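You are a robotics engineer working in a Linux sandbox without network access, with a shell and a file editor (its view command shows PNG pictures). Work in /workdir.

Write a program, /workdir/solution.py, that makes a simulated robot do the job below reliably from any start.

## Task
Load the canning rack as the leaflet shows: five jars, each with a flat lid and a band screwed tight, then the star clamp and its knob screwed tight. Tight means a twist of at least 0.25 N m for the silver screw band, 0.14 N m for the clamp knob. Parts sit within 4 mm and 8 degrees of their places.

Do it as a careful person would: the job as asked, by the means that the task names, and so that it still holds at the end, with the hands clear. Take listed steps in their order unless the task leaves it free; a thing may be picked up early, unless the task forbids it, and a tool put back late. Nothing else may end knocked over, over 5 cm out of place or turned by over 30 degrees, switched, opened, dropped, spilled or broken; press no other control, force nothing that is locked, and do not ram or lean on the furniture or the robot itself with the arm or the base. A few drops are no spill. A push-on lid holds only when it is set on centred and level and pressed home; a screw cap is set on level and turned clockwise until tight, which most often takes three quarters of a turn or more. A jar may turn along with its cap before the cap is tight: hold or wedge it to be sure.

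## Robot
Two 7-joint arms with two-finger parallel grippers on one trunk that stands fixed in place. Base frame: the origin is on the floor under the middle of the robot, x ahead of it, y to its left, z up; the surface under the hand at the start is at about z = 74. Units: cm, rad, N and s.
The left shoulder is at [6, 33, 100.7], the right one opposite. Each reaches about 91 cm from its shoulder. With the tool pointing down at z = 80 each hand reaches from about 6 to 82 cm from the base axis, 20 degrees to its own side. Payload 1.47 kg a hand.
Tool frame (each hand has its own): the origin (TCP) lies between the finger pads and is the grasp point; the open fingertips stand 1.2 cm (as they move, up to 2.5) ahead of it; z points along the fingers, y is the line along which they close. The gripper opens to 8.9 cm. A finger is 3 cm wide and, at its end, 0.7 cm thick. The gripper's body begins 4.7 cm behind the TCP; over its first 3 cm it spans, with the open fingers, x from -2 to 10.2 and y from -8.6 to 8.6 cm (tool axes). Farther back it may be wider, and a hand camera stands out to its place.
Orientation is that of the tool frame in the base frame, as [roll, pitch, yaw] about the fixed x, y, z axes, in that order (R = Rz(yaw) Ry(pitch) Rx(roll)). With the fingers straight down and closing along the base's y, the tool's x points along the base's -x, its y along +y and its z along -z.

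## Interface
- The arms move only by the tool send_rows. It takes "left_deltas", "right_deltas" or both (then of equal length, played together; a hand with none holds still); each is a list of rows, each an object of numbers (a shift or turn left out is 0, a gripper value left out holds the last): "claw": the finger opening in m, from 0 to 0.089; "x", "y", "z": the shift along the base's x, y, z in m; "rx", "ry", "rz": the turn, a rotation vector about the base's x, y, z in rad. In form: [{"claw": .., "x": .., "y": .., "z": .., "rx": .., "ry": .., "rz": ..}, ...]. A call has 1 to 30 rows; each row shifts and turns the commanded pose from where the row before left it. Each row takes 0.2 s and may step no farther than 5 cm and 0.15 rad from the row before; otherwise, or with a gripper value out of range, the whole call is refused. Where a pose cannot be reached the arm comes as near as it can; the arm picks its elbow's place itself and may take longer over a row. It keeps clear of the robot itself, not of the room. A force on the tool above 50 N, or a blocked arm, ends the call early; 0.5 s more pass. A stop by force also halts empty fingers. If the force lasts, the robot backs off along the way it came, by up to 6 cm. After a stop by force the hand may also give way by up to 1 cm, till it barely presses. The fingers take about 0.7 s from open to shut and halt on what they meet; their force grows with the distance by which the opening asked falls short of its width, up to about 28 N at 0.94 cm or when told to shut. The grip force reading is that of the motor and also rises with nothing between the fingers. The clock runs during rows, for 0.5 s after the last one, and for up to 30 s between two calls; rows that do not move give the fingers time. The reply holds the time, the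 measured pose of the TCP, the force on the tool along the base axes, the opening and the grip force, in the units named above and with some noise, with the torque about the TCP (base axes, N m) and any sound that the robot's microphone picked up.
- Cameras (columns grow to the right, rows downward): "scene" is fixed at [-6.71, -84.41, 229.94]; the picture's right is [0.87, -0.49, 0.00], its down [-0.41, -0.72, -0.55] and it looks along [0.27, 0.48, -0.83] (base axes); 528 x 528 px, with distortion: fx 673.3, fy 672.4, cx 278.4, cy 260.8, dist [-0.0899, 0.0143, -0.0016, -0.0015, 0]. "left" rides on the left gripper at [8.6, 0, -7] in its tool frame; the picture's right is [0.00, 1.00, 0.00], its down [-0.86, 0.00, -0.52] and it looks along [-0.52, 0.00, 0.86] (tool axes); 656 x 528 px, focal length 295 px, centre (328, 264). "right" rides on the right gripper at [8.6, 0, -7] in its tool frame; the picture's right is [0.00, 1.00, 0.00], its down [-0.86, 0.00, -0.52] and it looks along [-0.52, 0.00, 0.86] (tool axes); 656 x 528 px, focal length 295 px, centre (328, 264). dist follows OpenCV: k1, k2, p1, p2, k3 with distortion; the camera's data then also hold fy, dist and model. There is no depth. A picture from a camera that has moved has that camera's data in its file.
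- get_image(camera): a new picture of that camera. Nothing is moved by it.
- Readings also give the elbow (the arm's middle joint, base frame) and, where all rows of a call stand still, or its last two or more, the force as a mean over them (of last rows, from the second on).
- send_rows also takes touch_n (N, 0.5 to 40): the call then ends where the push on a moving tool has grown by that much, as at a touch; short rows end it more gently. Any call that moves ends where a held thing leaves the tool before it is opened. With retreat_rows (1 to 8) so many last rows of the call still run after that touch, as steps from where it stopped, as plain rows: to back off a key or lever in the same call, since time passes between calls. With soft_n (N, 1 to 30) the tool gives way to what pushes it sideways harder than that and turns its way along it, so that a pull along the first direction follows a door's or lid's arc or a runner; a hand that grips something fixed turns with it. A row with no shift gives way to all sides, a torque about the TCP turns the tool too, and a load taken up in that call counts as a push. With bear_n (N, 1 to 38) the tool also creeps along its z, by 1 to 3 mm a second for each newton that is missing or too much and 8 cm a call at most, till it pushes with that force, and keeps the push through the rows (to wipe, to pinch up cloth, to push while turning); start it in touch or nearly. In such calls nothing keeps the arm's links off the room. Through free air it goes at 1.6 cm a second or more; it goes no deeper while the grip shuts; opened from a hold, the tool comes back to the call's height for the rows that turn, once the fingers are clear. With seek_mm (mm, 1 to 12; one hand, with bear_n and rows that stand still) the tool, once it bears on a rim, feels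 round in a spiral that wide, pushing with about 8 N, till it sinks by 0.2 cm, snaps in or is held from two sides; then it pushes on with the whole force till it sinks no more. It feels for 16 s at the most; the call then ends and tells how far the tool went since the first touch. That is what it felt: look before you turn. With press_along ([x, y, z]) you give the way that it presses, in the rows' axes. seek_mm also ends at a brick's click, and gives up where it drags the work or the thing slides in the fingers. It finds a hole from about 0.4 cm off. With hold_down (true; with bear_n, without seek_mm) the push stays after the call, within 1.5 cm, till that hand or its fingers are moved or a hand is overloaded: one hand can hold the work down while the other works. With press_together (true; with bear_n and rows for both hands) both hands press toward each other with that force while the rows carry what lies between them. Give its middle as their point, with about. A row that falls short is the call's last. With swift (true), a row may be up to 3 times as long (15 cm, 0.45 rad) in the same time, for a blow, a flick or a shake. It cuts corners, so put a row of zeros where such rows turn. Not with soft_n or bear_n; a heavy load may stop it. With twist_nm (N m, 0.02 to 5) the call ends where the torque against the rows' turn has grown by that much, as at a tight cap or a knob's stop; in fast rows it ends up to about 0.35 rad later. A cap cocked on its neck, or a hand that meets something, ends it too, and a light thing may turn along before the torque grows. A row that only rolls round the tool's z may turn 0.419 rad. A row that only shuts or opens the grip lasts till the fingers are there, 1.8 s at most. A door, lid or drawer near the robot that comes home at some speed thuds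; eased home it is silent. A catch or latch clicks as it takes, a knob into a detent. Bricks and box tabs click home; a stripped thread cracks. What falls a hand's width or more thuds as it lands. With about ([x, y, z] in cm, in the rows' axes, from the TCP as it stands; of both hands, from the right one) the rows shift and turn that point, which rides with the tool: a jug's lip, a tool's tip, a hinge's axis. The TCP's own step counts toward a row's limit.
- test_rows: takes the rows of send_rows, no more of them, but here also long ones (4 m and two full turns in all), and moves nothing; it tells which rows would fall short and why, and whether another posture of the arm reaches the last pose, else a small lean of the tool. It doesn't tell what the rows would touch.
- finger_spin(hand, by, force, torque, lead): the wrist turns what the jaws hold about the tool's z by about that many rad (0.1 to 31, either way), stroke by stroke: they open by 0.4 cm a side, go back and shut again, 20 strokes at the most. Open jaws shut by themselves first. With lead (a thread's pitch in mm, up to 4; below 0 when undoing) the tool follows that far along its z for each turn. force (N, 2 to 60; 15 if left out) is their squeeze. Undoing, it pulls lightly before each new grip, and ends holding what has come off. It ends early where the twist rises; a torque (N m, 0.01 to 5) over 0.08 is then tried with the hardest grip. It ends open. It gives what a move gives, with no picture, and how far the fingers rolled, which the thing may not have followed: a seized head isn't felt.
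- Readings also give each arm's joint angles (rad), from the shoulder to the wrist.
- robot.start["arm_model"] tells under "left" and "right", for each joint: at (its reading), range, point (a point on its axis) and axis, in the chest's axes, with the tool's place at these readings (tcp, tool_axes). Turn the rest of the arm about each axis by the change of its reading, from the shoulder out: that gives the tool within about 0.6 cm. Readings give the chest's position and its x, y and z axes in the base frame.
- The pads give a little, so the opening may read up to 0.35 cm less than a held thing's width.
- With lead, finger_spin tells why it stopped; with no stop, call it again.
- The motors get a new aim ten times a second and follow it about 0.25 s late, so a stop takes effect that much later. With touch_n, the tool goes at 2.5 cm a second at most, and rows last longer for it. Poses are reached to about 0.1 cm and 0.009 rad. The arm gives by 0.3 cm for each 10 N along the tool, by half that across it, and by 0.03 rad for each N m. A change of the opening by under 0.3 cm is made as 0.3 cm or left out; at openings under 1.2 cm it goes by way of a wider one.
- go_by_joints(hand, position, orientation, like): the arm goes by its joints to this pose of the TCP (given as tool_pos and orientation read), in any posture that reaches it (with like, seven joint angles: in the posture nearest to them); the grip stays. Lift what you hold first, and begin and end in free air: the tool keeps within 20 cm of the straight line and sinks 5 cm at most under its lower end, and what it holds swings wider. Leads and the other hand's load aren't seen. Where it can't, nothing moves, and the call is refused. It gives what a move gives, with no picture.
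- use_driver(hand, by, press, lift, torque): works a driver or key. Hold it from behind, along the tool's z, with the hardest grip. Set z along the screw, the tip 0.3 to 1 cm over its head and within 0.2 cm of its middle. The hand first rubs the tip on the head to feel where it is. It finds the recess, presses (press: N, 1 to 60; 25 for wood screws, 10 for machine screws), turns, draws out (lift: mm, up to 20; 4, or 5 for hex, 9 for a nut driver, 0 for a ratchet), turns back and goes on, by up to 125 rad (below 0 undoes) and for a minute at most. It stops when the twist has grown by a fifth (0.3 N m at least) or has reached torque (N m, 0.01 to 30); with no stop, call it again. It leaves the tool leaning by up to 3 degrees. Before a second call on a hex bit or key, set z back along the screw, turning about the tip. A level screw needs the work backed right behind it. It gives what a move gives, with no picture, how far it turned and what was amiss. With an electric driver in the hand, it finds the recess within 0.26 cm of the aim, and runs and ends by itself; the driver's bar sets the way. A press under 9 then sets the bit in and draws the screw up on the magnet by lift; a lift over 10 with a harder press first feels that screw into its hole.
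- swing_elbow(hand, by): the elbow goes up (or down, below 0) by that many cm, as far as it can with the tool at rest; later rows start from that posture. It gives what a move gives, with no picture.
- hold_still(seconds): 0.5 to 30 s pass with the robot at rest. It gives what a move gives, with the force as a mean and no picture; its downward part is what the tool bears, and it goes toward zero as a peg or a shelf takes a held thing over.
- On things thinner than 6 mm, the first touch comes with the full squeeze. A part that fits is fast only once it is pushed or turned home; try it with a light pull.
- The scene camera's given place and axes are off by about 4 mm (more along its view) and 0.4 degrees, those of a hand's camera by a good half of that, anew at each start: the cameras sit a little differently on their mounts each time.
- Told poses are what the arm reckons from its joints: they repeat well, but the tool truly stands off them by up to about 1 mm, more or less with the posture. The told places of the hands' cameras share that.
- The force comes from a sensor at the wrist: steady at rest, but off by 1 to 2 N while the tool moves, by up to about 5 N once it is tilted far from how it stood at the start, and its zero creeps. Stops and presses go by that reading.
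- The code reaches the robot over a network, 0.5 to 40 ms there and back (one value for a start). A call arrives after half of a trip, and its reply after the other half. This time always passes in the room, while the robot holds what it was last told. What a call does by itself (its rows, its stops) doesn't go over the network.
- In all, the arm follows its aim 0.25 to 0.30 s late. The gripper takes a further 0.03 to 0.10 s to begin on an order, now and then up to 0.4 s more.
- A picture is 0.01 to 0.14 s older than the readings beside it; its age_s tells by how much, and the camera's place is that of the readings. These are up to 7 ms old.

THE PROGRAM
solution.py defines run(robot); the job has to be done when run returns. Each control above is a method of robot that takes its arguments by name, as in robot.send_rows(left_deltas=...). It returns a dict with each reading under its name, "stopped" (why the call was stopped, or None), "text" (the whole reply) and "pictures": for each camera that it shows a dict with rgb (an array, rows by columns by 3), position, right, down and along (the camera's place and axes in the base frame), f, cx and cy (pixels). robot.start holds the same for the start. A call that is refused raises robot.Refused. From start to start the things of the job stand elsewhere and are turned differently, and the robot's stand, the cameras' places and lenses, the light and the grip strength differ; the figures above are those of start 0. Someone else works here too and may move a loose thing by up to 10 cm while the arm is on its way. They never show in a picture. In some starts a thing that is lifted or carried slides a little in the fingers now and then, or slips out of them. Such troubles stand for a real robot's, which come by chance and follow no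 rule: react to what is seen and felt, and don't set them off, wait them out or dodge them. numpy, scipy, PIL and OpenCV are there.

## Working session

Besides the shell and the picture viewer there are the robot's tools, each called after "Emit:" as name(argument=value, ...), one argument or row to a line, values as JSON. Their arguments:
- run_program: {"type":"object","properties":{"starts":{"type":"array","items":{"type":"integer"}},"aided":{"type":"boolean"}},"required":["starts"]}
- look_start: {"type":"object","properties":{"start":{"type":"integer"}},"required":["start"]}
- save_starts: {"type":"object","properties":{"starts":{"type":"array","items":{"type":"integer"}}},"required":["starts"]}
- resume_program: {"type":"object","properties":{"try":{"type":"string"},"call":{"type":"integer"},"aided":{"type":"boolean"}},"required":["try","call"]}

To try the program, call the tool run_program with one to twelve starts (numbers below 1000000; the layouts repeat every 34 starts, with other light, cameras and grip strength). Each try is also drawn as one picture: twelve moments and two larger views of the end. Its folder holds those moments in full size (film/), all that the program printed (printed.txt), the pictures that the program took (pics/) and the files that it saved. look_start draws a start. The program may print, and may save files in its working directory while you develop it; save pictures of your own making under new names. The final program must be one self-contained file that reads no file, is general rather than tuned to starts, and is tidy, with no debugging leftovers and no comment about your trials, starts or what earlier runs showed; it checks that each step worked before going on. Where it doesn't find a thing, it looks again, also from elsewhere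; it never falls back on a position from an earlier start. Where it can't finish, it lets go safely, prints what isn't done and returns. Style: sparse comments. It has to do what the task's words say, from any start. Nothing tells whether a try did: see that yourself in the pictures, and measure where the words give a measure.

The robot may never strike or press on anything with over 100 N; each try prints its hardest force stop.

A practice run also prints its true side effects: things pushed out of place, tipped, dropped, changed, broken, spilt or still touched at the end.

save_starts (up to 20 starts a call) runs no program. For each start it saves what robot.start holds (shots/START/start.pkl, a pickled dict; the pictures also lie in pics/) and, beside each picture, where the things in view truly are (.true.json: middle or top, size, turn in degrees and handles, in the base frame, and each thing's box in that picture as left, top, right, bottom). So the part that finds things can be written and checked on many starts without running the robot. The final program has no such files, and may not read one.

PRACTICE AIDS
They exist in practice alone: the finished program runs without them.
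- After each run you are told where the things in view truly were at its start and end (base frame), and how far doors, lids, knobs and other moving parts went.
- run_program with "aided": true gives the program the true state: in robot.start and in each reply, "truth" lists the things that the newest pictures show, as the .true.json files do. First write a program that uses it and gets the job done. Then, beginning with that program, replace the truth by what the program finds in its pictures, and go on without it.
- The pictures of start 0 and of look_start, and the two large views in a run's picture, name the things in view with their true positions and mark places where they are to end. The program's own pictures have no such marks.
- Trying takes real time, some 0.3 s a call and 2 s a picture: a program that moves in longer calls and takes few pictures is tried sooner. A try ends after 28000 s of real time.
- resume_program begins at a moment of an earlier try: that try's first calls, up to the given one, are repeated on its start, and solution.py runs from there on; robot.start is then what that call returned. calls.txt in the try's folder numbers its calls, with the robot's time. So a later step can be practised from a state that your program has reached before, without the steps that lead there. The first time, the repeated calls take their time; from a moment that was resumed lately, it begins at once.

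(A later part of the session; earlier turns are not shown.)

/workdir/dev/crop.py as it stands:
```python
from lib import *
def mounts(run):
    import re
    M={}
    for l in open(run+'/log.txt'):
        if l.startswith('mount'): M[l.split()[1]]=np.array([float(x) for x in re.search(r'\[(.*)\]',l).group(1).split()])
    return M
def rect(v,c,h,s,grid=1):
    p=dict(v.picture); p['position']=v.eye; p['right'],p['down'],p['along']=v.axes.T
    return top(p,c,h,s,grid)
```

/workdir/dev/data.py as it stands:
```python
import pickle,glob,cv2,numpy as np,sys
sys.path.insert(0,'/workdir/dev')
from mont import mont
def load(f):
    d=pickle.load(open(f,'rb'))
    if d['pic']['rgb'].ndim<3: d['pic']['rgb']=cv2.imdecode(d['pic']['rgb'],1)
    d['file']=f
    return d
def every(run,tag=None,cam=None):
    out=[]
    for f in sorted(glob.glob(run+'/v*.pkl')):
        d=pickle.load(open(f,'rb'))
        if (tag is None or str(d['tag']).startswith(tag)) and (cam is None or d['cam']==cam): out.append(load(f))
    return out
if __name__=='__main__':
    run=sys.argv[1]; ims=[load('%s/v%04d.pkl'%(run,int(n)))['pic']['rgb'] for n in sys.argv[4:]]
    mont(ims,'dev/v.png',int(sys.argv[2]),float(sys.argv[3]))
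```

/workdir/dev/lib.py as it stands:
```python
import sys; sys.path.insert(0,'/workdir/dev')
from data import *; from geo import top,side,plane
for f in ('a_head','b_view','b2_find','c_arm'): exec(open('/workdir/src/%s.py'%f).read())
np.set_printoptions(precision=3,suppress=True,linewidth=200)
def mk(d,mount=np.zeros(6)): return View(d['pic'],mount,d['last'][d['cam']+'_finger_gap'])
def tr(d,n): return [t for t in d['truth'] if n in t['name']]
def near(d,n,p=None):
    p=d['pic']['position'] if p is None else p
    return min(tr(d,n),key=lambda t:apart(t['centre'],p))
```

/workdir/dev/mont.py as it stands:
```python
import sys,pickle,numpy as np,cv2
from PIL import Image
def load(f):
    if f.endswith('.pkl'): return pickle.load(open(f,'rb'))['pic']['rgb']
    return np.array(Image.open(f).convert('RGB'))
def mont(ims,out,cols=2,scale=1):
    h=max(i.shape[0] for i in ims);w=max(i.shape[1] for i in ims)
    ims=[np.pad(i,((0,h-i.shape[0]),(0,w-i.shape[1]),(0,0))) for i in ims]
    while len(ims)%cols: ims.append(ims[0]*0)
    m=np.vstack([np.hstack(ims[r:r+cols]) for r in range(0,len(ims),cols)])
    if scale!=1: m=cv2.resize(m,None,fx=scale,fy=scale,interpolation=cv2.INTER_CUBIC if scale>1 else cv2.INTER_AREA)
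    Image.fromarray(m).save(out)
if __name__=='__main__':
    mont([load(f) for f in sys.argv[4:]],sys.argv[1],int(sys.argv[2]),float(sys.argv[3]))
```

```bash
cd /workdir && cat > dev/lg.sh <<'E'
#!/bin/bash
# run from-pattern nlines
grep -A${3:-60} -m1 -- "$2" runs/$1/log.txt | grep -v "  spot" | sed -E "s/ o \[[^]]*, ([^],]*)\]/ y\1/; s/; the commanded pose now.*//; s/stopped in row/ST/; s/the force on the tool changed by as much as was asked/touch/; s/ j7 [-0-9.]*//; s/ +/ /g" | cut -c1-${4:-170}
E
chmod +x dev/lg.sh; dev/lg.sh 021_start9 "== load_star" 105
```

```text
== load_star 5
540 l t887 n1 p [53.75, 15.6, 90.95] y0.984 F [-0.2, 0.3, 0.3] Tz -0.02 g 4.47 0.0 
541 l t890 n13 p [69.68, 53.13, 89.93] y0.307 F [-0.3, 0.2, 0.3] Tz -0.03 g 4.47 0.0 
542 PIC left inspect star
 measure star [72.86 54.24 76.2 ] [0.12 0.08] yaw -0.105 sup 0.97 scale 0.090
543 l t892 n5 p [72.84, 54.14, 81.2] y0.309 F [0.0, 0.1, -0.1] Tz -0.02 g 4.47 0.1 
544 PIC left hover star
 measure star [72.96 54.25 76.2 ] [0.1 0.01] yaw -0.103 sup 0.35 scale 0.052
545 l t894 n4 {'touch_n': 4.0} p [72.8, 54.22, 79.3] y0.307 F [0.0, 0.1, 0.5] Tz -0.02 g 4.47 0.1 
546 l t895 n1 p [72.8, 54.21, 79.3] y0.307 F [-0.1, 0.1, 0.2] Tz -0.01 g 3.27 21.7 
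 held clamp [ 0.29 -0.27 2.32] tilt 0 yaw -24.0 [73.1, 54.6, 77.0]
547 PIC left gripped star
 measure star [73.04 54.32 76.2 ] [0.19 0.08] yaw -0.112 sup 0.32 scale 0.001
548 l t897 n4 p [72.81, 54.27, 81.27] y0.307 F [0.0, 0.0, -1.6] Tz -0.02 g 3.27 21.7 
 held clamp [ 0.29 -0.31 2.29] tilt 0 yaw -24.0 [73.1, 54.7, 79.0]
549 l t900 n14 p [61.17, 18.38, 93.99] y-0.262 F [-0.2, 0.3, -1.4] Tz -0.02 g 3.27 21.9 
 held clamp [ 0.24 -0.34 2.3 ] tilt 0 yaw -57.0 [61.6, 18.6, 91.7]
550 PIC left aim star
 measure rack [64.14 17.57 74. ] [-0.03 -0.03] yaw 0.092 sup 0.45 scale -0.030
 measure star [61.37 18.34 90.89] [ 0.13 -0.01] yaw -0.679 sup 0.35 scale 0.003
551 l t902 n7 p [64.17, 17.58, 89.03] y-0.756 F [-0.1, -0.2, -1.7] Tz -0.03 g 3.27 21.8 
 held clamp [ 0.32 -0.3 2.35] tilt 0 yaw -85.0 [64.7, 17.5, 86.7]
552 PIC left above star
553 l t908 n28 {'touch_n': 4.0} p [64.13, 17.58, 85.32] y-0.747 F [-0.3, 0.4, 0.1] Tz -0.04 g 3.27 21.7 ST 28 (left hand): touch
 held clamp [ 0.35 -0.32 2.34] tilt 0 yaw -84.0 [64.7, 17.5, 83.0]
lower star [ 0.05 -0.04 -0.03] [-0.3 0.4 0.1]
554 l t909 n1 p [64.13, 17.57, 85.32] y-0.747 F [-0.1, 0.3, 0.1] Tz -0.03 g 4.11 0.0 
555 l t910 n3 p [64.13, 17.59, 86.9] y-0.747 F [-0.1, 0.2, -0.1] Tz -0.03 g 4.11 0.0 
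556 l t912 n5 p [59.44, 21.95, 91.01] y-0.747 F [-0.2, 0.2, 0.1] Tz -0.02 g 4.11 0.0 
557 PIC left confirm star
 measure star [63.75 18.04 82.25] [-0.43 0.5 ] yaw -0.752 sup 0.12 scale 0.000
== load_knob 5
558 l t913 n1 p [59.44, 21.96, 91.01] y-0.747 F [0.0, 0.3, -0.2] Tz -0.02 g 4.59 0.0 
559 l t916 n10 p [71.4, 35.8, 89.93] y0.04 F [-0.3, 0.2, 0.0] Tz -0.03 g 4.59 0.1 
560 PIC left inspect knob
 measure knob [78.14 36.22 74. ] [0.01 0.01] yaw 0.000 sup 1.00 scale 0.009
561 l t918 n7 p [78.06, 36.21, 79.99] y0.049 F [0.0, 0.2, -0.2] Tz -0.02 g 4.59 0.0 
562 PIC left hover knob
 measure knob [78.07 36.2 74. ] [-0.07 -0.02] yaw 0.000 sup 0.75 scale 0.008
563 l t920 n7 {'touch_n': 4.0} p [78.11, 36.24, 76.91] y0.04 F [0.1, 0.5, 0.2] Tz -0.03 g 4.59 0.0 
564 l t921 n1 p [78.09, 36.25, 76.88] y0.04 F [0.2, 0.2, 0.1] Tz -0.01 g 3.36 21.5 
 held band [-12.17 10.84 -5.96] tilt 0 yaw -73.0 [65.8, 24.9, 81.5]
565 PIC left gripped knob
 measure knob [78.02 36.21 74. ] [-0.12 -0.01] yaw 0.000 sup 0.28 scale -0.009
566 l t922 n4 p [78.09, 36.25, 78.94] y0.042 F [0.1, 0.6, -0.3] Tz -0.03 g 3.36 21.8 
 held lid [-12.37 10.76 -4.12] tilt 0 yaw 169.0 [65.8, 25.0, 81.8]
567 l t925 n11 p [60.37, 18.54, 94.01] y-0.262 F [0.0, 0.3, 0.2] Tz -0.03 g 3.36 22.3 
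 held clamp [ 3.35 -0.11 11.39] tilt 0 yaw -84.0 [64.7, 17.5, 83.0]
568 PIC left aim knob
 measure rack [64.16 17.61 74. ] [0.02 0.04] yaw 0.092 sup 0.61 scale -0.043
 measure knob [60.29 18.49 91.13] [-0.1 -0.01] yaw -0.302 sup 0.29 scale 0.002
569 l t927 n5 p [63.77, 18.08, 89.15] y-0.253 F [0.0, 0.1, -0.2] Tz -0.03 g 3.36 22.2 
 held clamp [0.42 0.33 6.22] tilt 0 yaw -84.0 [64.7, 17.5, 83.0]
570 PIC left above knob
571 l t929 n16 {'touch_n': 3.0} p [63.76, 18.05, 88.07] y-0.253 F [0.1, 0.1, 0.4] Tz -0.02 g 3.36 21.5 ST 9 (left hand): touch
 held clamp [0.54 0.29 5.15] tilt 0 yaw -84.0 [64.7, 17.5, 83.0]
lower knob [ 0.02 -0.03 0.69] [0.1 0.1 0.4]
572 l t930 n1 p [63.76, 18.05, 88.07] y-0.253 F [-0.2, 0.1, 0.1] Tz -0.02 g 4.08 0.1 
573 l t934 n14 p [63.76, 17.95, 88.03] y1.145 F [-0.3, 0.3, 0.2] Tz -0.03 g 4.08 0.1 
574 l t935 n1 p [63.75, 17.96, 88.03] y1.145 F [-0.3, 0.4, 0.2] Tz -0.02 g 0.0 14.6 
575 l t936 n3 p [63.59, 18.07, 87.62] y1.145 F [0.0, 0.0, 0.0] Tz -0.02 g 0.0 14.4 
576 l t942 n24 {'twist_nm': 0.08} p [63.7, 18.12, 87.51] y-1.649 F [-1.0, 0.5, 2.9] Tz -0.02 g 0.0 14.2 
stroke [63.7 18.12 87.51] -2.8 [-1. 0.5 2.9] [ 0.01 -0.05 -0.02] None
577 l t943 n3 p [63.69, 18.12, 87.52] y-1.651 F [0.1, 0.2, 0.3] Tz -0.01 g 0.0 14.1 
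578 l t944 n1 p [63.67, 18.12, 87.61] y-1.651 F [0.0, 0.2, 0.1] Tz -0.03 g 4.05 0.0 
579 l t950 n26 p [63.76, 17.9, 87.48] y1.145 F [0.1, 0.5, 0.1] Tz -0.02 g 4.05 0.1 
580 l t951 n1 p [63.78, 17.9, 87.6] y1.145 F [1.0, -0.8, 2.3] Tz -0.03 g 0.0 15.6 
581 l t952 n3 p [63.77, 17.9, 87.59] y1.147 F [-0.3, 0.3, 6.4] Tz -0.03 g 0.0 15.1 
582 l t959 n24 {'twist_nm': 0.08} p [63.87, 18.14, 87.51] y-1.647 F [1.2, 1.6, 6.9] Tz 0.01 g 0.0 15.1 
stroke [63.87 18.14 87.51] -2.79 [1.2 1.6 6.9] [ 0.02 -0.09 0.01] None
583 l t960 n3 p [63.89, 18.14, 87.52] y-1.649 F [0.1, 1.9, 1.4] Tz -0.01 g 0.0 14.8 
584 l t961 n3 p [63.99, 18.06, 87.53] y-1.649 F [0.1, -0.1, -0.1] Tz -0.02 g 0.0 15.3 
585 l t962 n1 p [63.99, 18.06, 87.58] y-1.649 F [0.2, 0.3, -0.4] Tz -0.03 g 4.08 0.0 
586 l t968 n26 p [63.71, 18.01, 87.49] y1.145 F [0.0, 0.5, -0.1] Tz -0.03 g 4.08 0.0 
587 l t970 n1 p [63.7, 17.97, 87.6] y1.143 F [0.1, -1.1, 2.2] Tz -0.03 g 0.0 14.3 
588 l t971 n3 p [63.69, 17.97, 87.6] y1.145 F [0.2, 0.0, 4.8] Tz -0.04 g 0.0 13.8 
589 l t977 n24 {'twist_nm': 0.08} p [63.9, 18.25, 87.5] y-1.653 F [-0.8, 3.1, 8.0] Tz 0.01 g 0.0 13.9 
stroke [63.9 18.25 87.5 ] -2.8 [-0.8 3.1 8. ] [ 0.01 -0.04 0.01] None
590 l t978 n3 p [63.86, 18.24, 87.52] y-1.655 F [0.1, 1.9, 1.1] Tz -0.02 g 0.0 14.3 
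591 l t980 n3 p [63.87, 18.24, 87.69] y-1.656 F [0.2, 0.1, -0.5] Tz -0.03 g 0.0 14.0 
592 l t981 n1 p [63.87, 18.24, 87.69] y-1.656 F [0.3, 0.4, 0.0] Tz -0.03 g 4.08 0.0 
593 l t986 n26 p [63.75, 18.01, 87.6] y1.148 F [-0.1, 0.4, 0.0] Tz -0.04 g 4.08 0.1 
594 l t988 n1 p [63.73, 18.02, 87.6] y1.147 F [-0.3, 0.5, 0.2] Tz -0.04 g 0.0 14.0 
595 l t989 n3 p [63.74, 18.02, 87.59] y1.149 F [-1.4, 1.4, 5.6] Tz -0.06 g 0.0 13.6 
596 l t996 n24 {'twist_nm': 0.08} p [63.93, 18.25, 87.5] y-1.649 F [0.1, 2.7, 7.5] Tz -0.01 g 0.0 13.7 
stroke [63.93 18.25 87.5 ] -2.8 [0.1 2.7 7.5] [-0.01 -0.06 -0.01] None
597 l t997 n3 p [63.87, 18.24, 87.5] y-1.651 F [-0.9, 0.7, 0.9] Tz -0.04 g 0.0 14.1 
598 l t998 n1 p [63.92, 18.26, 87.45] y-1.651 F [0.3, 0.4, -0.3] Tz -0.03 g 4.11 0.1 
599 l t1004 n26 p [63.72, 17.97, 87.5] y1.149 F [0.0, 0.7, -0.2] Tz -0.03 g 4.11 0.0 
600 l t1005 n1 p [63.76, 17.93, 87.6] y1.148 F [0.8, -0.3, 1.2] Tz -0.02 g 0.0 13.0 
601 l t1006 n3 p [63.75, 17.93, 87.6] y1.15 F [-0.2, 0.8, 5.8] Tz -0.03 g 0.0 12.7 
602 l t1013 n24 {'twist_nm': 0.08} p [63.89, 18.18, 87.49] y-1.648 F [0.1, 4.2, 8.4] Tz 0.0 g 0.0 13.0 
stroke [63.89 18.18 87.49] -2.79 [0.1 4.2 8.4] [0. 0.11 0. ] None
603 l t1014 n3 p [63.87, 18.17, 87.56] y-1.653 F [0.2, 0.2, -0.6] Tz -0.04 g 0.0 13.2 
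604 l t1016 n1 p [63.88, 18.17, 87.59] y-1.653 F [0.3, 0.0, -0.4] Tz -0.05 g 4.08 0.0 
605 l t1021 n26 p [63.79, 18.01, 87.57] y1.147 F [0.3, 0.6, -0.1] Tz -0.03 g 4.08 0.1 
606 l t1022 n1 p [63.79, 17.98, 87.61] y1.147 F [-0.1, 0.0, 1.1] Tz -0.03 g 0.0 14.4 
607 l t1024 n3 p [63.78, 17.98, 87.6] y1.147 F [-0.8, 1.0, 5.7] Tz -0.05 g 0.0 14.4 
608 l t1031 n24 {'twist_nm': 0.08} p [63.87, 18.26, 87.48] y-1.646 F [-0.6, 2.1, 7.9] Tz 0.0 g 0.0 14.2 
stroke [63.87 18.26 87.48] -2.79 [-0.6 2.1 7.9] [-0.02 -0.01 0. ] None
609 l t1032 n3 p [63.8, 18.22, 87.51] y-1.646 F [0.8, 1.9, 1.3] Tz -0.02 g 0.0 13.7 
610 l t1033 n3 p [63.91, 18.25, 87.6] y-1.646 F [0.3, 0.4, -0.4] Tz -0.03 g 0.0 13.6 
Trying again: the knob does not run up against a stop
611 l t1038 n21 p [34.89, 52.11, 102.96] y0.58 F [0.1, 0.6, -0.5] Tz -0.03 g 0.0 13.8 
```

```bash
cd /workdir && for r in 0 3 9 22; do echo "-- $r"; grep -E "^lower|^Trying|^Not|^mount|  holes" runs/021_start$r/log.txt | sed -E 's/ +/ /g' | cut -c1-70 | tr '\n' ';' | cut -c1-1500; echo; done; grep -n "== load_jar" runs/021_start3/log.txt runs/021_start0/log.txt | tr '\n' ' '; dev/lg.sh 021_start3 "== load_jar 2" 32
```

```text
-- 0
Not found: band;mount right [-0.075 0.268 -0.058 -0. -0.004 0.001] 0.02347074230874659;mount left [ 0.166 0.067 -0.229 0.001 -0. 0.006] 0.028147813592504036; holes [-0.02 -0.02 0. ] yaw -0.017 sup 0.71; holes [-0.01 0. 0. ] yaw -0.023 sup 0.68;lower jar [-0.03 0.08 0.03] [-0.2 0. -1.8]; holes [-0.01 -0.01 0. ] yaw -0.028 sup 0.60;lower jar [-0.01 0. 0.03] [-0.3 0.3 -1.8]; holes [0.01 0. 0. ] yaw -0.027 sup 0.64;lower jar [0.01 0.08 0.03] [-0.1 0.2 -1.5]; holes [-0.01 -0.03 0. ] yaw -0.031 sup 0.50;lower jar [ 0.05 -0.02 0.02] [-0.2 0.1 -2. ]; holes [-0.01 -0. 0. ] yaw -0.027 sup 0.69;lower jar [-0.03 0. 0.04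] [-0.1 0.2 -1.7];lower lid [ 0.09 -0.09 0.32] [ 0. -0.4 0.6];lower lid [ 0.06 -0.03 0.29] [-0.2 0.7 0.8];lower lid [-0. -0.04 0.38] [ 0.2 -0.4 0.5];lower lid [0.01 0.02 0.3 ] [-0.4 0.4 0.8];lower lid [ 0.07 -0.03 0.3 ] [ 0.1 -0.3 1.1];lower band [ 0.05 -0.08 -0.01] [-0.1 0.2 0.6];lower band [ 0.01 -0. -0.08] [-0.4 0.7 0.5];lower band [ 0.01 0.05 -0. ] [-0.4 0.7 0.8];lower band [-0.06 -0.06 0.05] [0. 0.1 0.5];Trying again: no band was in sight;lower band [-0. 0. 0.88] [-0.3 0.6 0.3];Trying again: the band could not be tightened;Not found: band;Not found: band;Trying again: no band was in sight;Not found: band;Trying again: no band was in sight;

-- 3
mount right [ 0.096 0.128 -0.341 -0.004 0.001 0.001] 0.021840865900740;mount left [ 0.039 -0.02 -0.238 0.001 -0. -0.003] 0.018891552296240427; holes [-0.01 -0.02 0. ] yaw 0.004 sup 0.72; holes [ 0.01 -0.02 0. ] yaw 0.001 sup 0.69;lower jar [0.05 0.01 0.02] [-0.6 0.3 0.2]; holes [-0.02 -0.01 0. ] yaw 0.001 sup 0.62;lower jar [0.09 0.02 0.05] [-0.5 0.2 -1.2]; holes [-0. 0.1 0. ] yaw 0.011 sup 0.52;lower jar [0.08 0.03 0.01] [-0.5 0.3 -1.8]; holes [-0.01 0.01 0. ] yaw -0.001 sup 0.49;lower jar [ 0.05 -0. 0.05] [-0.6 -0.1 -1.6]; holes [-0.13 0.08 0. ] yaw 0.072 sup 0.50;lower jar [0.04 0.01 2.39] [-0.3 0.2 -1.7];lower lid [-0.02 -0.06 0.45] [-0.6 -0.1 0.8];lower lid [ 0.03 -0.03 0.43] [0. 0. 0.1];lower lid [0.01 0.03 0.05] [0.1 0.2 0.6];lower lid [ 0.02 -0.03 0.1 ] [-0.1 0. 0.5];lower lid [0.03 0.02 0.3 ] [-0.4 0.4 0.5];lower lid [-0.11 -0.07 0.58] [-0.3 0.1 1. ];lower band [-0.01 -0.03 0.07] [-0.6 -0.8 0.4];lower band [ 0.02 -0.04 0.03] [-0.7 -0.1 0.7];lower band [-0.02 -0.01 0.01] [-0.6 0.3 1. ];lower band [-0.06 -0.06 -0.02] [-1.3 0.2 0.6];lower band [-0.03 0.03 0.03] [0.1 0.6 0.7];Trying again: the lid is not where it was left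;

-- 9
mount right [ 0.088 -0.116 0.085 -0. -0.001 -0.001] 0.0242129350224624;mount left [-0.174 -0.094 -0.253 0.001 0.001 0. ] 0.013611522785673484; holes [-0.01 0.03 0. ] yaw 0.086 sup 0.71; holes [-0.01 0.02 0. ] yaw 0.089 sup 0.64;lower jar [-0.02 0.11 -0.03] [-0.1 0. -1.7]; holes [-0. 0.03 0. ] yaw 0.088 sup 0.62;lower jar [ 0. 0.01 -0.04] [-0.2 -0.1 -1.8]; holes [0.01 0.04 0. ] yaw 0.092 sup 0.54;lower jar [0.03 0.03 0. ] [ 0.3 0. -1.6]; holes [0.01 0.05 0. ] yaw 0.091 sup 0.57;lower jar [-0.04 0.05 -0. ] [-0.1 0. -2.1]; holes [-0.05 0.03 0. ] yaw 0.083 sup 0.42;lower jar [-0.01 -0.01 0. ] [-0.2 0. -2.1];lower lid [ 0.02 -0.05 0.01] [ 0.5 -0.1 0.3];lower lid [ 0.05 -0.03 0.34] [0.5 0.5 0.2];lower lid [-0.01 0.01 0.39] [0.2 0. 0.6];lower lid [ 0.09 -0.01 0.04] [-0.5 0.2 0.3];lower lid [ 0.04 -0.03 0.37] [ 0.5 -0.2 -0.2];lower lid [-0.03 0.02 0.26] [-0.4 0.1 0.4];lower band [-0. -0.04 0.02] [-0.1 0.5 0.1];lower band [-0.02 0.01 0.07] [0.4 0.3 0. ];lower band [ 0.05 -0.03 0.03] [1.5 0.2 0.1];lower band [0.05 0.01 0.02] [-0.1 0.1 0.2];lower band [-0.01 -0.05 0.08] [0.8 0.2 0.2];lower star [ 0.05 -0.04 -0.03] [-0.3 0.4 0.1];lower knob [ 0.02 -0.03 0.69] [0.1 0.1 0.4];Trying again: the knob does not run up against a stop;Trying again: the right arm did not arrive (None);Trying again: the right arm did not arrive (None);Trying again: the right arm did not arrive (None);

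-- 22
mount right [ 0.253 -0.206 -0.28 -0.003 0.002 -0.001] 0.01441628495145;mount left [-0.005 -0.218 -0.169 0. 0.001 0.006] 0.025773939193519987; holes [ 0. -0.02 0. ] yaw 0.993 sup 0.73; holes [-0. -0. 0.] yaw 0.989 sup 0.72;lower jar [0.01 0.08 0. ] [ 0. 0. -2.2]; holes [-0.01 -0.03 0. ] yaw 0.990 sup 0.65;lower jar [-0.08 -0.05 -0.01] [ 0. 0. -2.]; holes [-0.03 0.05 0. ] yaw 0.991 sup 0.51;lower jar [0.03 0.03 0.02] [ 0.1 -0.3 -2.1]; holes [-0.07 -0.07 0. ] yaw 0.979 sup 0.62;lower jar [-0.02 0.05 -0. ] [ 0.2 0.1 -2. ]; holes [-0.13 -0.05 0. ] yaw 1.000 sup 0.61;lower jar [-0.04 -0.04 0.33] [ 0. 0.1 -2. ];lower lid [-0.05 -0.04 0.27] [0. 0.1 0.4];lower lid [0.01 0.05 0.33] [-0.6 0.2 0.8];lower lid [-0.04 0.03 0.3 ] [0.2 1.1 0.8];lower lid [0.02 0.03 0.28] [-0.4 0.4 0.4];lower lid [ 0.06 -0.04 0.25] [0.5 0.1 0.4];lower band [-0.01 -0.03 0.03] [ 0.1 -0.1 0.8];lower band [-0.09 -0.08 0.02] [-0.4 -0.2 0.6];lower band [ 0. -0.02 0.69] [-0.4 0.4 0.7];lower band [0.06 0. 0.69] [-0.2 0.2 -0.1];lower band [ 0.01 -0.04 0.01] [-0.1 0.4 0. ];lower star [ 0.09 -0.02 -0.01] [ 0.3 -0.2 0.4];lower knob [-0.02 -0.03 0.54] [ 0. -0.2 -0.1];Trying again: the knob does not run up against a stop;

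runs/021_start3/log.txt:81:== load_jar 0 runs/021_start3/log.txt:114:== load_jar 4 runs/021_start3/log.txt:148:== load_jar 1 runs/021_start3/log.txt:183:== load_jar 3 runs/021_start3/log.txt:217:== load_jar 2 runs/021_start0/log.txt:98:== load_jar 0 runs/021_start0/log.txt:131:== load_jar 1 runs/021_start0/log.txt:166:== load_jar 4 runs/021_start0/log.txt:199:== load_jar 2 runs/021_start0/log.txt:232:== load_jar 3 == load_jar 2
117 l t187 n1 p [54.26, 8.2, 90.91] y-0.471 F [-0.2, 0.0, 0.0] Tz 0.0 g 7.23 0.0 
118 l t190 n13 p [47.59, 52.44, 90.04] y0.436 F [-0.2, -0.1, 0.1] Tz 0.0 g 7.23 0.1 
119 PIC left inspect jar
 measure jar [53.19 54.98 74. ] [0.09 0.16] yaw 0.000 sup 1.00 scale 0.006
120 l t192 n6 p [53.23, 54.99, 84.33] y0.436 F [-0.4, -0.1, 0.2] Tz 0.0 g 7.23 0.0 
121 PIC left hover jar
 measure jar [52.95 54.84 74. ] [-0.24 -0.14] yaw 0.000 sup 0.56 scale 0.050
122 l t194 n10 {'touch_n': 4.0} p [53.19, 54.97, 79.66] y0.437 F [-0.3, -0.1, 0.3] Tz 0.0 g 7.23 0.0 
123 l t196 n1 p [53.19, 54.95, 79.68] y0.437 F [-0.4, 0.1, 0.0] Tz -0.01 g 5.76 27.7 
 held jar [-0.06 -0.09 2.08] tilt 0 yaw -162.0 [53.1, 55.0, 77.6]
124 PIC left gripped jar
 measure jar [53.64 55.2 74. ] [0.44 0.22] yaw 0.000 sup 0.50 scale 0.004
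125 l t198 n4 p [53.2, 54.95, 81.76] y0.437 F [-0.5, -0.1, -1.8] Tz 0.0 g 5.76 28.0 
 held jar [ 0.02 -0.05 2.06] tilt 0 yaw -162.0 [53.2, 55.0, 79.7]
126 l t202 n16 p [63.42, 10.83, 93.92] y-0.37 F [-0.4, -0.2, -1.9] Tz 0.0 g 5.76 27.3 
 held jar [-0.01 0.04 2.12] tilt 0 yaw 151.0 [63.4, 10.8, 91.8]
127 PIC left aim jar
 measure rack [65.51 10.04 74. ] [-0.01 0.01] yaw 0.011 sup 0.65 scale 0.002
 holes [-0.13 0.08 0. ] yaw 0.072 sup 0.50
 measure jar [63. 11. 88.24] [-0.45 0.13] yaw -0.807 sup 0.42 scale 0.057
128 l t205 n12 p [59.2, 13.97, 83.75] y0.466 F [-0.4, 0.1, -1.9] Tz 0.0 g 5.76 27.8 
 held jar [ 0.01 -0.03 2.15] tilt 0 yaw -161.0 [59.2, 14.0, 81.6]
129 PIC left above jar
130 l t207 n26 {'touch_n': 7.0} p [59.19, 14.0, 82.77] y0.464 F [-0.3, 0.2, -1.7] Tz 0.0 g 5.76 27.4 ST 11 (left hand): touch
 held jar [-0.08 -0.05 2.07] tilt 1 yaw -161.0 [59.1, 14.0, 80.7]
lower jar [0.04 0.01 2.39] [-0.3 0.2 -1.7]
131 l t208 n1 p [59.22, 14.01, 82.8] y0.464 F [-0.3, 0.0, 0.0] Tz 0.0 g 6.81 0.2 
132 l t210 n6 p [59.18, 13.96, 89.94] y0.464 F [-0.2, -0.2, 0.1] Tz 0.0 g 6.81 0.1 
133 l t212 n5 p [53.95, 11.44, 90.98] y0.466 F [-0.3, -0.1, -0.1] Tz 0.0 g 6.81 0.0 
134 PIC left confirm jar
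```

```bash
cd /workdir && grep -B22 -A44 -m1 "lower band \[ 0.   -0.02  0.69" runs/021_start22/log.txt | grep -v "  spot" | sed -E "s/ o \[[^]]*, ([^],]*)\]/ y\1/; s/; the commanded pose now.*//; s/stopped in row/ST/; s/the force on the tool changed by as much as was asked/touch/; s/ j7 [-0-9.]*//; s/ +/ /g" | cut -c1-150; echo; grep -m22 "spot" runs/021_start0/log.txt | tr '\n' ' '
```

```text
 measure band [ 43.85 -29.68 74. ] [ 0.01 -0.05] yaw 0.000 sup 1.00 scale 0.013
366 r t565 n7 p [43.89, -29.65, 78.69] y0.1 F [0.1, 0.9, 0.4] Tz 0.0 g 6.88 0.0 
367 PIC right hover band
 measure band [ 43.89 -29.71 74. ] [ 0.04 -0.02] yaw 0.000 sup 1.00 scale 0.023
368 r t567 n5 {'touch_n': 4.0} p [43.81, -29.77, 76.49] y0.098 F [-0.1, 0.7, 0.1] Tz -0.01 g 6.88 0.0 
369 r t568 n1 p [43.84, -29.75, 76.48] y0.094 F [-0.1, 0.4, 0.5] Tz -0.01 g 5.53 27.9 
 held band [ 8.76 10.11 1.75] tilt 0 yaw 85.0 [53.5, -39.0, 74.7]
370 PIC right gripped band
 measure band [ 43.92 -29.68 74. ] [0.07 0. ] yaw 0.000 sup 0.88 scale 0.029
371 r t570 n4 p [43.8, -29.78, 78.47] y0.094 F [-0.3, 0.8, 0.0] Tz 0.0 g 5.53 27.5 
 held band [ 8.8 10.08 3.76] tilt 0 yaw 85.0 [53.5, -39.0, 74.7]
372 r t572 n12 p [51.48, -1.39, 90.01] y0.605 F [-0.4, 0.5, 0.5] Tz -0.01 g 5.53 27.6 
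 held lid [6.11 0.12 8.23] tilt 0 yaw -64.0 [56.6, 2.0, 81.8]
373 PIC right aim band
 measure lid [56.47 2.02 81.6 ] [-0.01 0.02] yaw 0.445 sup 0.83 scale 0.002
 measure band [51.57 -1.25 87.53] [0.1 0.06] yaw 0.511 sup 0.88 scale 0.018
374 r t574 n6 p [56.49, 1.9, 85.13] y0.606 F [0.0, 0.3, 0.3] Tz 0.0 g 5.53 27.9 
 held lid [ 0.16 -0.01 3.33] tilt 0 yaw -64.0 [56.6, 2.0, 81.8]
375 PIC right above band
376 r t576 n14 {'touch_n': 3.0} p [56.5, 1.93, 84.27] y0.606 F [-0.4, 0.4, 0.7] Tz 0.01 g 5.53 27.6 ST 8 (right hand): touch
 held lid [0.13 0. 2.47] tilt 0 yaw -64.0 [56.6, 2.0, 81.8]
lower band [ 0. -0.02 0.69] [-0.4 0.4 0.7]
377 r t578 n1 p [56.5, 1.93, 84.28] y0.606 F [-0.5, 0.5, 0.6] Tz 0.01 g 6.44 0.1 
378 r t581 n14 p [56.46, 2.0, 84.29] y2.012 F [0.0, 0.4, 0.1] Tz 0.0 g 6.44 0.1 
379 r t582 n1 p [56.43, 1.98, 84.29] y2.012 F [-0.3, 0.2, 0.2] Tz 0.0 g 5.47 27.8 
 held lid [-0.07 0.15 2.49] tilt 0 yaw -65.0 [56.6, 2.0, 81.8]
380 r t584 n3 p [56.42, 1.96, 84.28] y2.012 F [-1.3, 0.0, 5.4] Tz -0.01 g 5.47 27.7 
 held lid [-0.05 0.17 2.48] tilt 0 yaw -65.0 [56.6, 2.0, 81.8]
381 r t593 n24 {'twist_nm': 0.08} p [56.54, 1.84, 84.04] y-0.789 F [-0.5, -0.8, 6.1] Tz 0.02 g 5.47 27.5 
 held lid [-0.08 -0.15 2.24] tilt 0 yaw -66.0 [56.6, 2.0, 81.8]
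stroke [56.54 1.84 84.04] -2.8 [-0.5 -0.8 6.1] [-0.3 0.13 0.02] None
382 r t594 n3 p [56.53, 1.84, 84.05] y-0.789 F [0.8, -1.0, 0.8] Tz -0.03 g 5.47 27.8 
 held lid [-0.08 -0.16 2.25] tilt 0 yaw -66.0 [56.6, 2.0, 81.8]
383 r t595 n3 p [56.53, 1.84, 84.05] y-0.789 F [0.5, 0.2, 0.3] Tz -0.02 g 5.47 27.5 
 held lid [-0.07 -0.16 2.25] tilt 0 yaw -66.0 [56.6, 2.0, 81.8]
384 r t596 n1 p [56.56, 1.77, 84.05] y-0.789 F [0.0, 0.8, 0.4] Tz -0.01 g 6.37 0.0 
385 r t602 n26 p [56.47, 2.05, 84.06] y2.007 F [-0.1, 0.7, 0.2] Tz -0.01 g 6.37 0.1 
386 r t603 n1 p [56.45, 2.05, 84.09] y2.007 F [-0.8, 0.5, 0.1] Tz 0.01 g 5.47 27.8 
 held lid [-0.1 0.12 2.29] tilt 0 yaw -66.0 [56.6, 2.0, 81.8]
387 r t604 n3 p [56.43, 2.02, 84.08] y2.007 F [-1.2, -0.8, 5.9] Tz 0.0 g 5.47 27.9 
 held lid [-0.09 0.14 2.28] tilt 0 yaw -66.0 [56.6, 2.0, 81.8]
388 r t613 n24 {'twist_nm': 0.08} p [56.54, 1.86, 83.86] y-0.787 F [-1.6, -2.9, 7.7] Tz 0.04 g 5.47 27.6 
 held lid [-0.07 -0.14 2.06] tilt 0 yaw -68.0 [56.6, 2.0, 81.8]
stroke [56.54 1.86 83.86] -2.79 [-1.6 -2.9 7.7] [-0.23 0.11 0.04] None
389 r t614 n3 p [56.54, 1.85, 83.86] y-0.787 F [-0.1, 0.4, 0.5] Tz 0.0 g 5.47 27.6 
 held lid [-0.07 -0.15 2.06] tilt 0 yaw -68.0 [56.6, 2.0, 81.8]
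390 r t615 n1 p [56.55, 1.85, 83.87] y-0.796 F [-0.1, 0.4, 0.0] Tz 0.0 g 6.4 0.1 
391 r t620 n26 p [56.48, 2.05, 83.88] y2.007 F [0.0, 0.2, 0.6] Tz 0.0 g 6.4 0.0 
392 r t622 n1 p [56.44, 2.04, 83.89] y2.009 F [-0.3, 0.3, 0.4] Tz -0.01 g 5.53 27.7 
 held lid [-0.1 0.12 2.09] tilt 0 yaw -67.0 [56.6, 2.0, 81.8]
393 r t623 n3 p [56.43, 2.03, 83.88] y2.007 F [-0.5, -0.6, 6.2] Tz 0.0 g 5.53 27.9 
 held lid [-0.09 0.13 2.08] tilt 0 yaw -67.0 [56.6, 2.0, 81.8]
394 r t626 n24 {'twist_nm': 0.08} p [56.49, 1.94, 83.82] y1.241 F [-0.4, -0.6, 0.3] Tz 0.0 g 5.53 27.6 ST 8 (right hand): the torque grew by the amoun
 held lid [-0. 0.11 2.02] tilt 0 yaw -67.0 [56.6, 1.9, 81.8]
stroke [56.49 1.94 83.82] -0.77 [-0.4 -0.6 0.3] [-0.02 -0.06 0. ] ST 8 (right hand): the torque grew by the amount asked; the commanded pose is now th
395 r t627 n1 p [56.49, 1.94, 83.82] y1.241 F [-0.2, 0.1, 0.0] Tz 0.01 g 6.44 0.0 
396 r t630 n11 p [56.5, 2.03, 83.84] y0.197 F [-0.4, 0.3, 0.1] Tz -0.01 g 6.44 0.0 
397 r t632 n1 p [56.55, 1.98, 83.89] y0.199 F [0.3, -1.9, 2.6] Tz 0.01 g 5.47 28.3 
 held lid [ 0.05 -0.02 1.99] tilt 1 yaw -67.0 [56.6, 2.0, 81.9]
398 r t632 n1 p [56.5, 2.06, 83.79] y0.199 F [0.2, 0.6, 0.2] Tz 0.0 g 6.4 0.1 
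399 r t634 n4 p [56.47, 2.01, 83.83] y0.353 F [-0.1, 0.5, 0.5] Tz 0.0 g 6.4 0.2 
400 r t635 n1 p [56.48, 1.96, 83.87] y0.353 F [0.1, 0.1, 0.1] Tz 0.0 g 5.53 27.9 
 held lid [0.12 0. 2.07] tilt 0 yaw -67.0 [56.6, 2.0, 81.8]
401 r t636 n1 p [56.45, 1.99, 83.86] y0.353 F [-0.4, 0.3, -0.1] Tz 0.0 g 6.44 0.1 
402 r t638 n4 p [56.42, 2.02, 83.75] y0.508 F [-0.3, 0.4, -0.1] Tz 0.0 g 6.44 0.0 
403 r t639 n1 p [56.46, 2.0, 83.83] y0.506 F [0.6, -1.4, 0.0] Tz 0.01 g 5.53 28.2 

  spot rack [52.4  8.1 74. ] 0.74   spot jar [43.8 45.2 74. ] 0.96   spot jar [43.9 34.4 74. ] 0.76   spot jar [47.8 57.1 74. ] 0.72   spot jar [35.1 16.7 74. ] 0.69   spot jar [33.2 40.6 74. ] 0.5   spot lid [ 62.3 -28.4  75.8] 0.84   spot lid [ 61.2 -20.2  75.8] 0.75   spot lid [ 53.1 -17.2  75.8] 0.7   spot lid [ 54.1 -25.2  75.8] 0.68   spot lid [ 60.2 -12.1  75.8] 0.66   spot band [ 42.8 -24.7  74. ] 0.81   spot band [ 41.8 -11.6  74. ] 0.67   spot band [33.8 -1.8 74. ] 0.57   spot band [ 42.  -38.2  74. ] 0.46   spot star [70.4 37.2 76.2] 0.92   spot knob [33.6 28.2 74. ] 0.6   spot knob [20.6 45.4 74. ] 0.45   spot jar [34.9 16.7 74. ] 1.0   spot jar [59.7  7.8 74.7] 1.0   spot jar [43.9 34.3 74. ] 1.0   spot jar [32.9 40.4 74. ] 0.93 
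```

```bash
cd /workdir && grep -E "^lower band|^stroke|^flats|twist [-0-9]" runs/021_start22/log.txt | sed -E 's/; the comm.*//; s/stopped in row.*/STOP/; s/ +/ /g' | cut -c1-75 | awk '/twist/{printf "%s(%s) ",$2,$NF; next}{print ""; printf "%s",$0}' | cut -c1-220; echo; grep "PIC.*above band" runs/021_start22/log.txt | tr '\n' ' '; python dev/data.py runs/021_start0 3 0.7 6 8 10 12 15 17 ; cp dev/v.png dev/v2.png; cat > dev/t.py <<'E'
from crop import *
R='runs/021_start22'; ims=[]
D=every(R,'gripped band'); A=every(R,'aim band'); B=every(R,'above band')
ims=[d['pic']['rgb'][200:460,198:458] for d in A[:5]+B[-5:]]
mont(ims,'dev/v.png',5,1.2)
E
python dev/t.py
```

```text
lower band [-0.01 -0.03 0.03] [ 0.1 -0.1 0.8]
stroke [63.3 7.41 83.46] -2.8 [-0.2 -0.3 6.2] [0.05 0.19 0.02] None
stroke [63.32 7.38 83.35] -2.79 [ 0.6 -0.5 5.1] [ 0.01 -0.09 0.03] None
stroke [63.32 7.44 83.35] -0.88 [1. 0.5 0.3] [ 0.07 -0.09 -0.03] STOP
flats [0.03 0.07 0.03] 5.430.18(83.45) 0.16(83.44) 0.38(83.43) 
lower band [-0.09 -0.08 0.02] [-0.4 -0.2 0.6]
stroke [60.12 15.53 83.46] -2.8 [ 0.6 -0.6 6.2] [0.09 0.15 0.03] None
stroke [60.1 15.52 83.26] -2.8 [-1.9 -0.5 6.8] [0.09 0.13 0.02] None
stroke [60.18 15.71 83.42] -0.82 [0.9 1.1 0.5] [ 0.14 -0.01 -0.04] STOP
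flats [0.03 0.03 0.07] 5.470.19(83.43) 0.29(83.45) 0.34(83.45) 
lower band [ 0. -0.02 0.69] [-0.4 0.4 0.7]
stroke [56.54 1.84 84.04] -2.8 [-0.5 -0.8 6.1] [-0.3 0.13 0.02] None
stroke [56.54 1.86 83.86] -2.79 [-1.6 -2.9 7.7] [-0.23 0.11 0.04] None
stroke [56.49 1.94 83.82] -0.77 [-0.4 -0.6 0.3] [-0.02 -0.06 0. ] STOP
flats [0.03 0.03 0.03] 5.40.14(83.87) 0.21(83.87) 0.27(83.86) 0.29(83.86) 0.35(83.87) 
lower band [0.06 0. 0.69] [-0.2 0.2 -0.1]
stroke [51.35 15.22 84.07] -2.79 [ 0.3 -0.8 6. ] [-0.21 0.17 0.04] None
stroke [51.41 15.12 83.8 ] -2.8 [-0.6 -3.1 6.2] [-0.22 0.09 0.04] None
stroke [51.41 15.15 83.77] -0.92 [-0.5 -0.4 0.1] [-0.12 -0.07 -0.02] STOP
flats [0.03 0.07 0.03] 5.470.13(83.82) 0.28(83.81) 0.39(83.8) 
lower band [ 0.01 -0.04 0.01] [-0.1 0.4 0. ]
stroke [49. 6.6 83.47] -2.79 [-0.9 -2.1 6.3] [-0.19 0.1 0.03] None
stroke [49.1 6.65 83.38] -2.8 [ 1.1 -0.5 5.4] [-0.29 0.06 0.03] None
stroke [49.1 6.62 83.45] -0.91 [-1. -0.5 2.1] [-0.07 -0.04 -0.01] STOP
flats [0.03 0.07 0.03] 5.40.13(83.7) 0.22(83.7) 0.32(83.7) 
stroke [56.1 9.35 87.78] -2.8 [-2.6 0.1 9.1] [0.01 0.15 0.02] None
stroke [56.11 9.37 87.71] -2.79 [-0.8 0. 7.4] [0.12 0.23 0.03] None
stroke [56.11 9.34 87.63] -2.8 [-1. -0.1 7.8] [0.18 0.21 0.04] None
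stroke [56.09 9.29 87.59] -2.8 [-3. 0.4 8.4] [-0.02 0.02 0.03] None
stroke [56.07 9.25 87.57] -2.79 [-0.8 -1.8 7.8] [0.07 0.16 0.03] None
stroke [56.09 9.28 87.6 ] -2.8 [-1.2 -1. 7.8] [0.03 0.11 0.03] None

257 PIC left above band 316 PIC left above band 375 PIC right above band 436 PIC right above band 497 PIC right above band 
```

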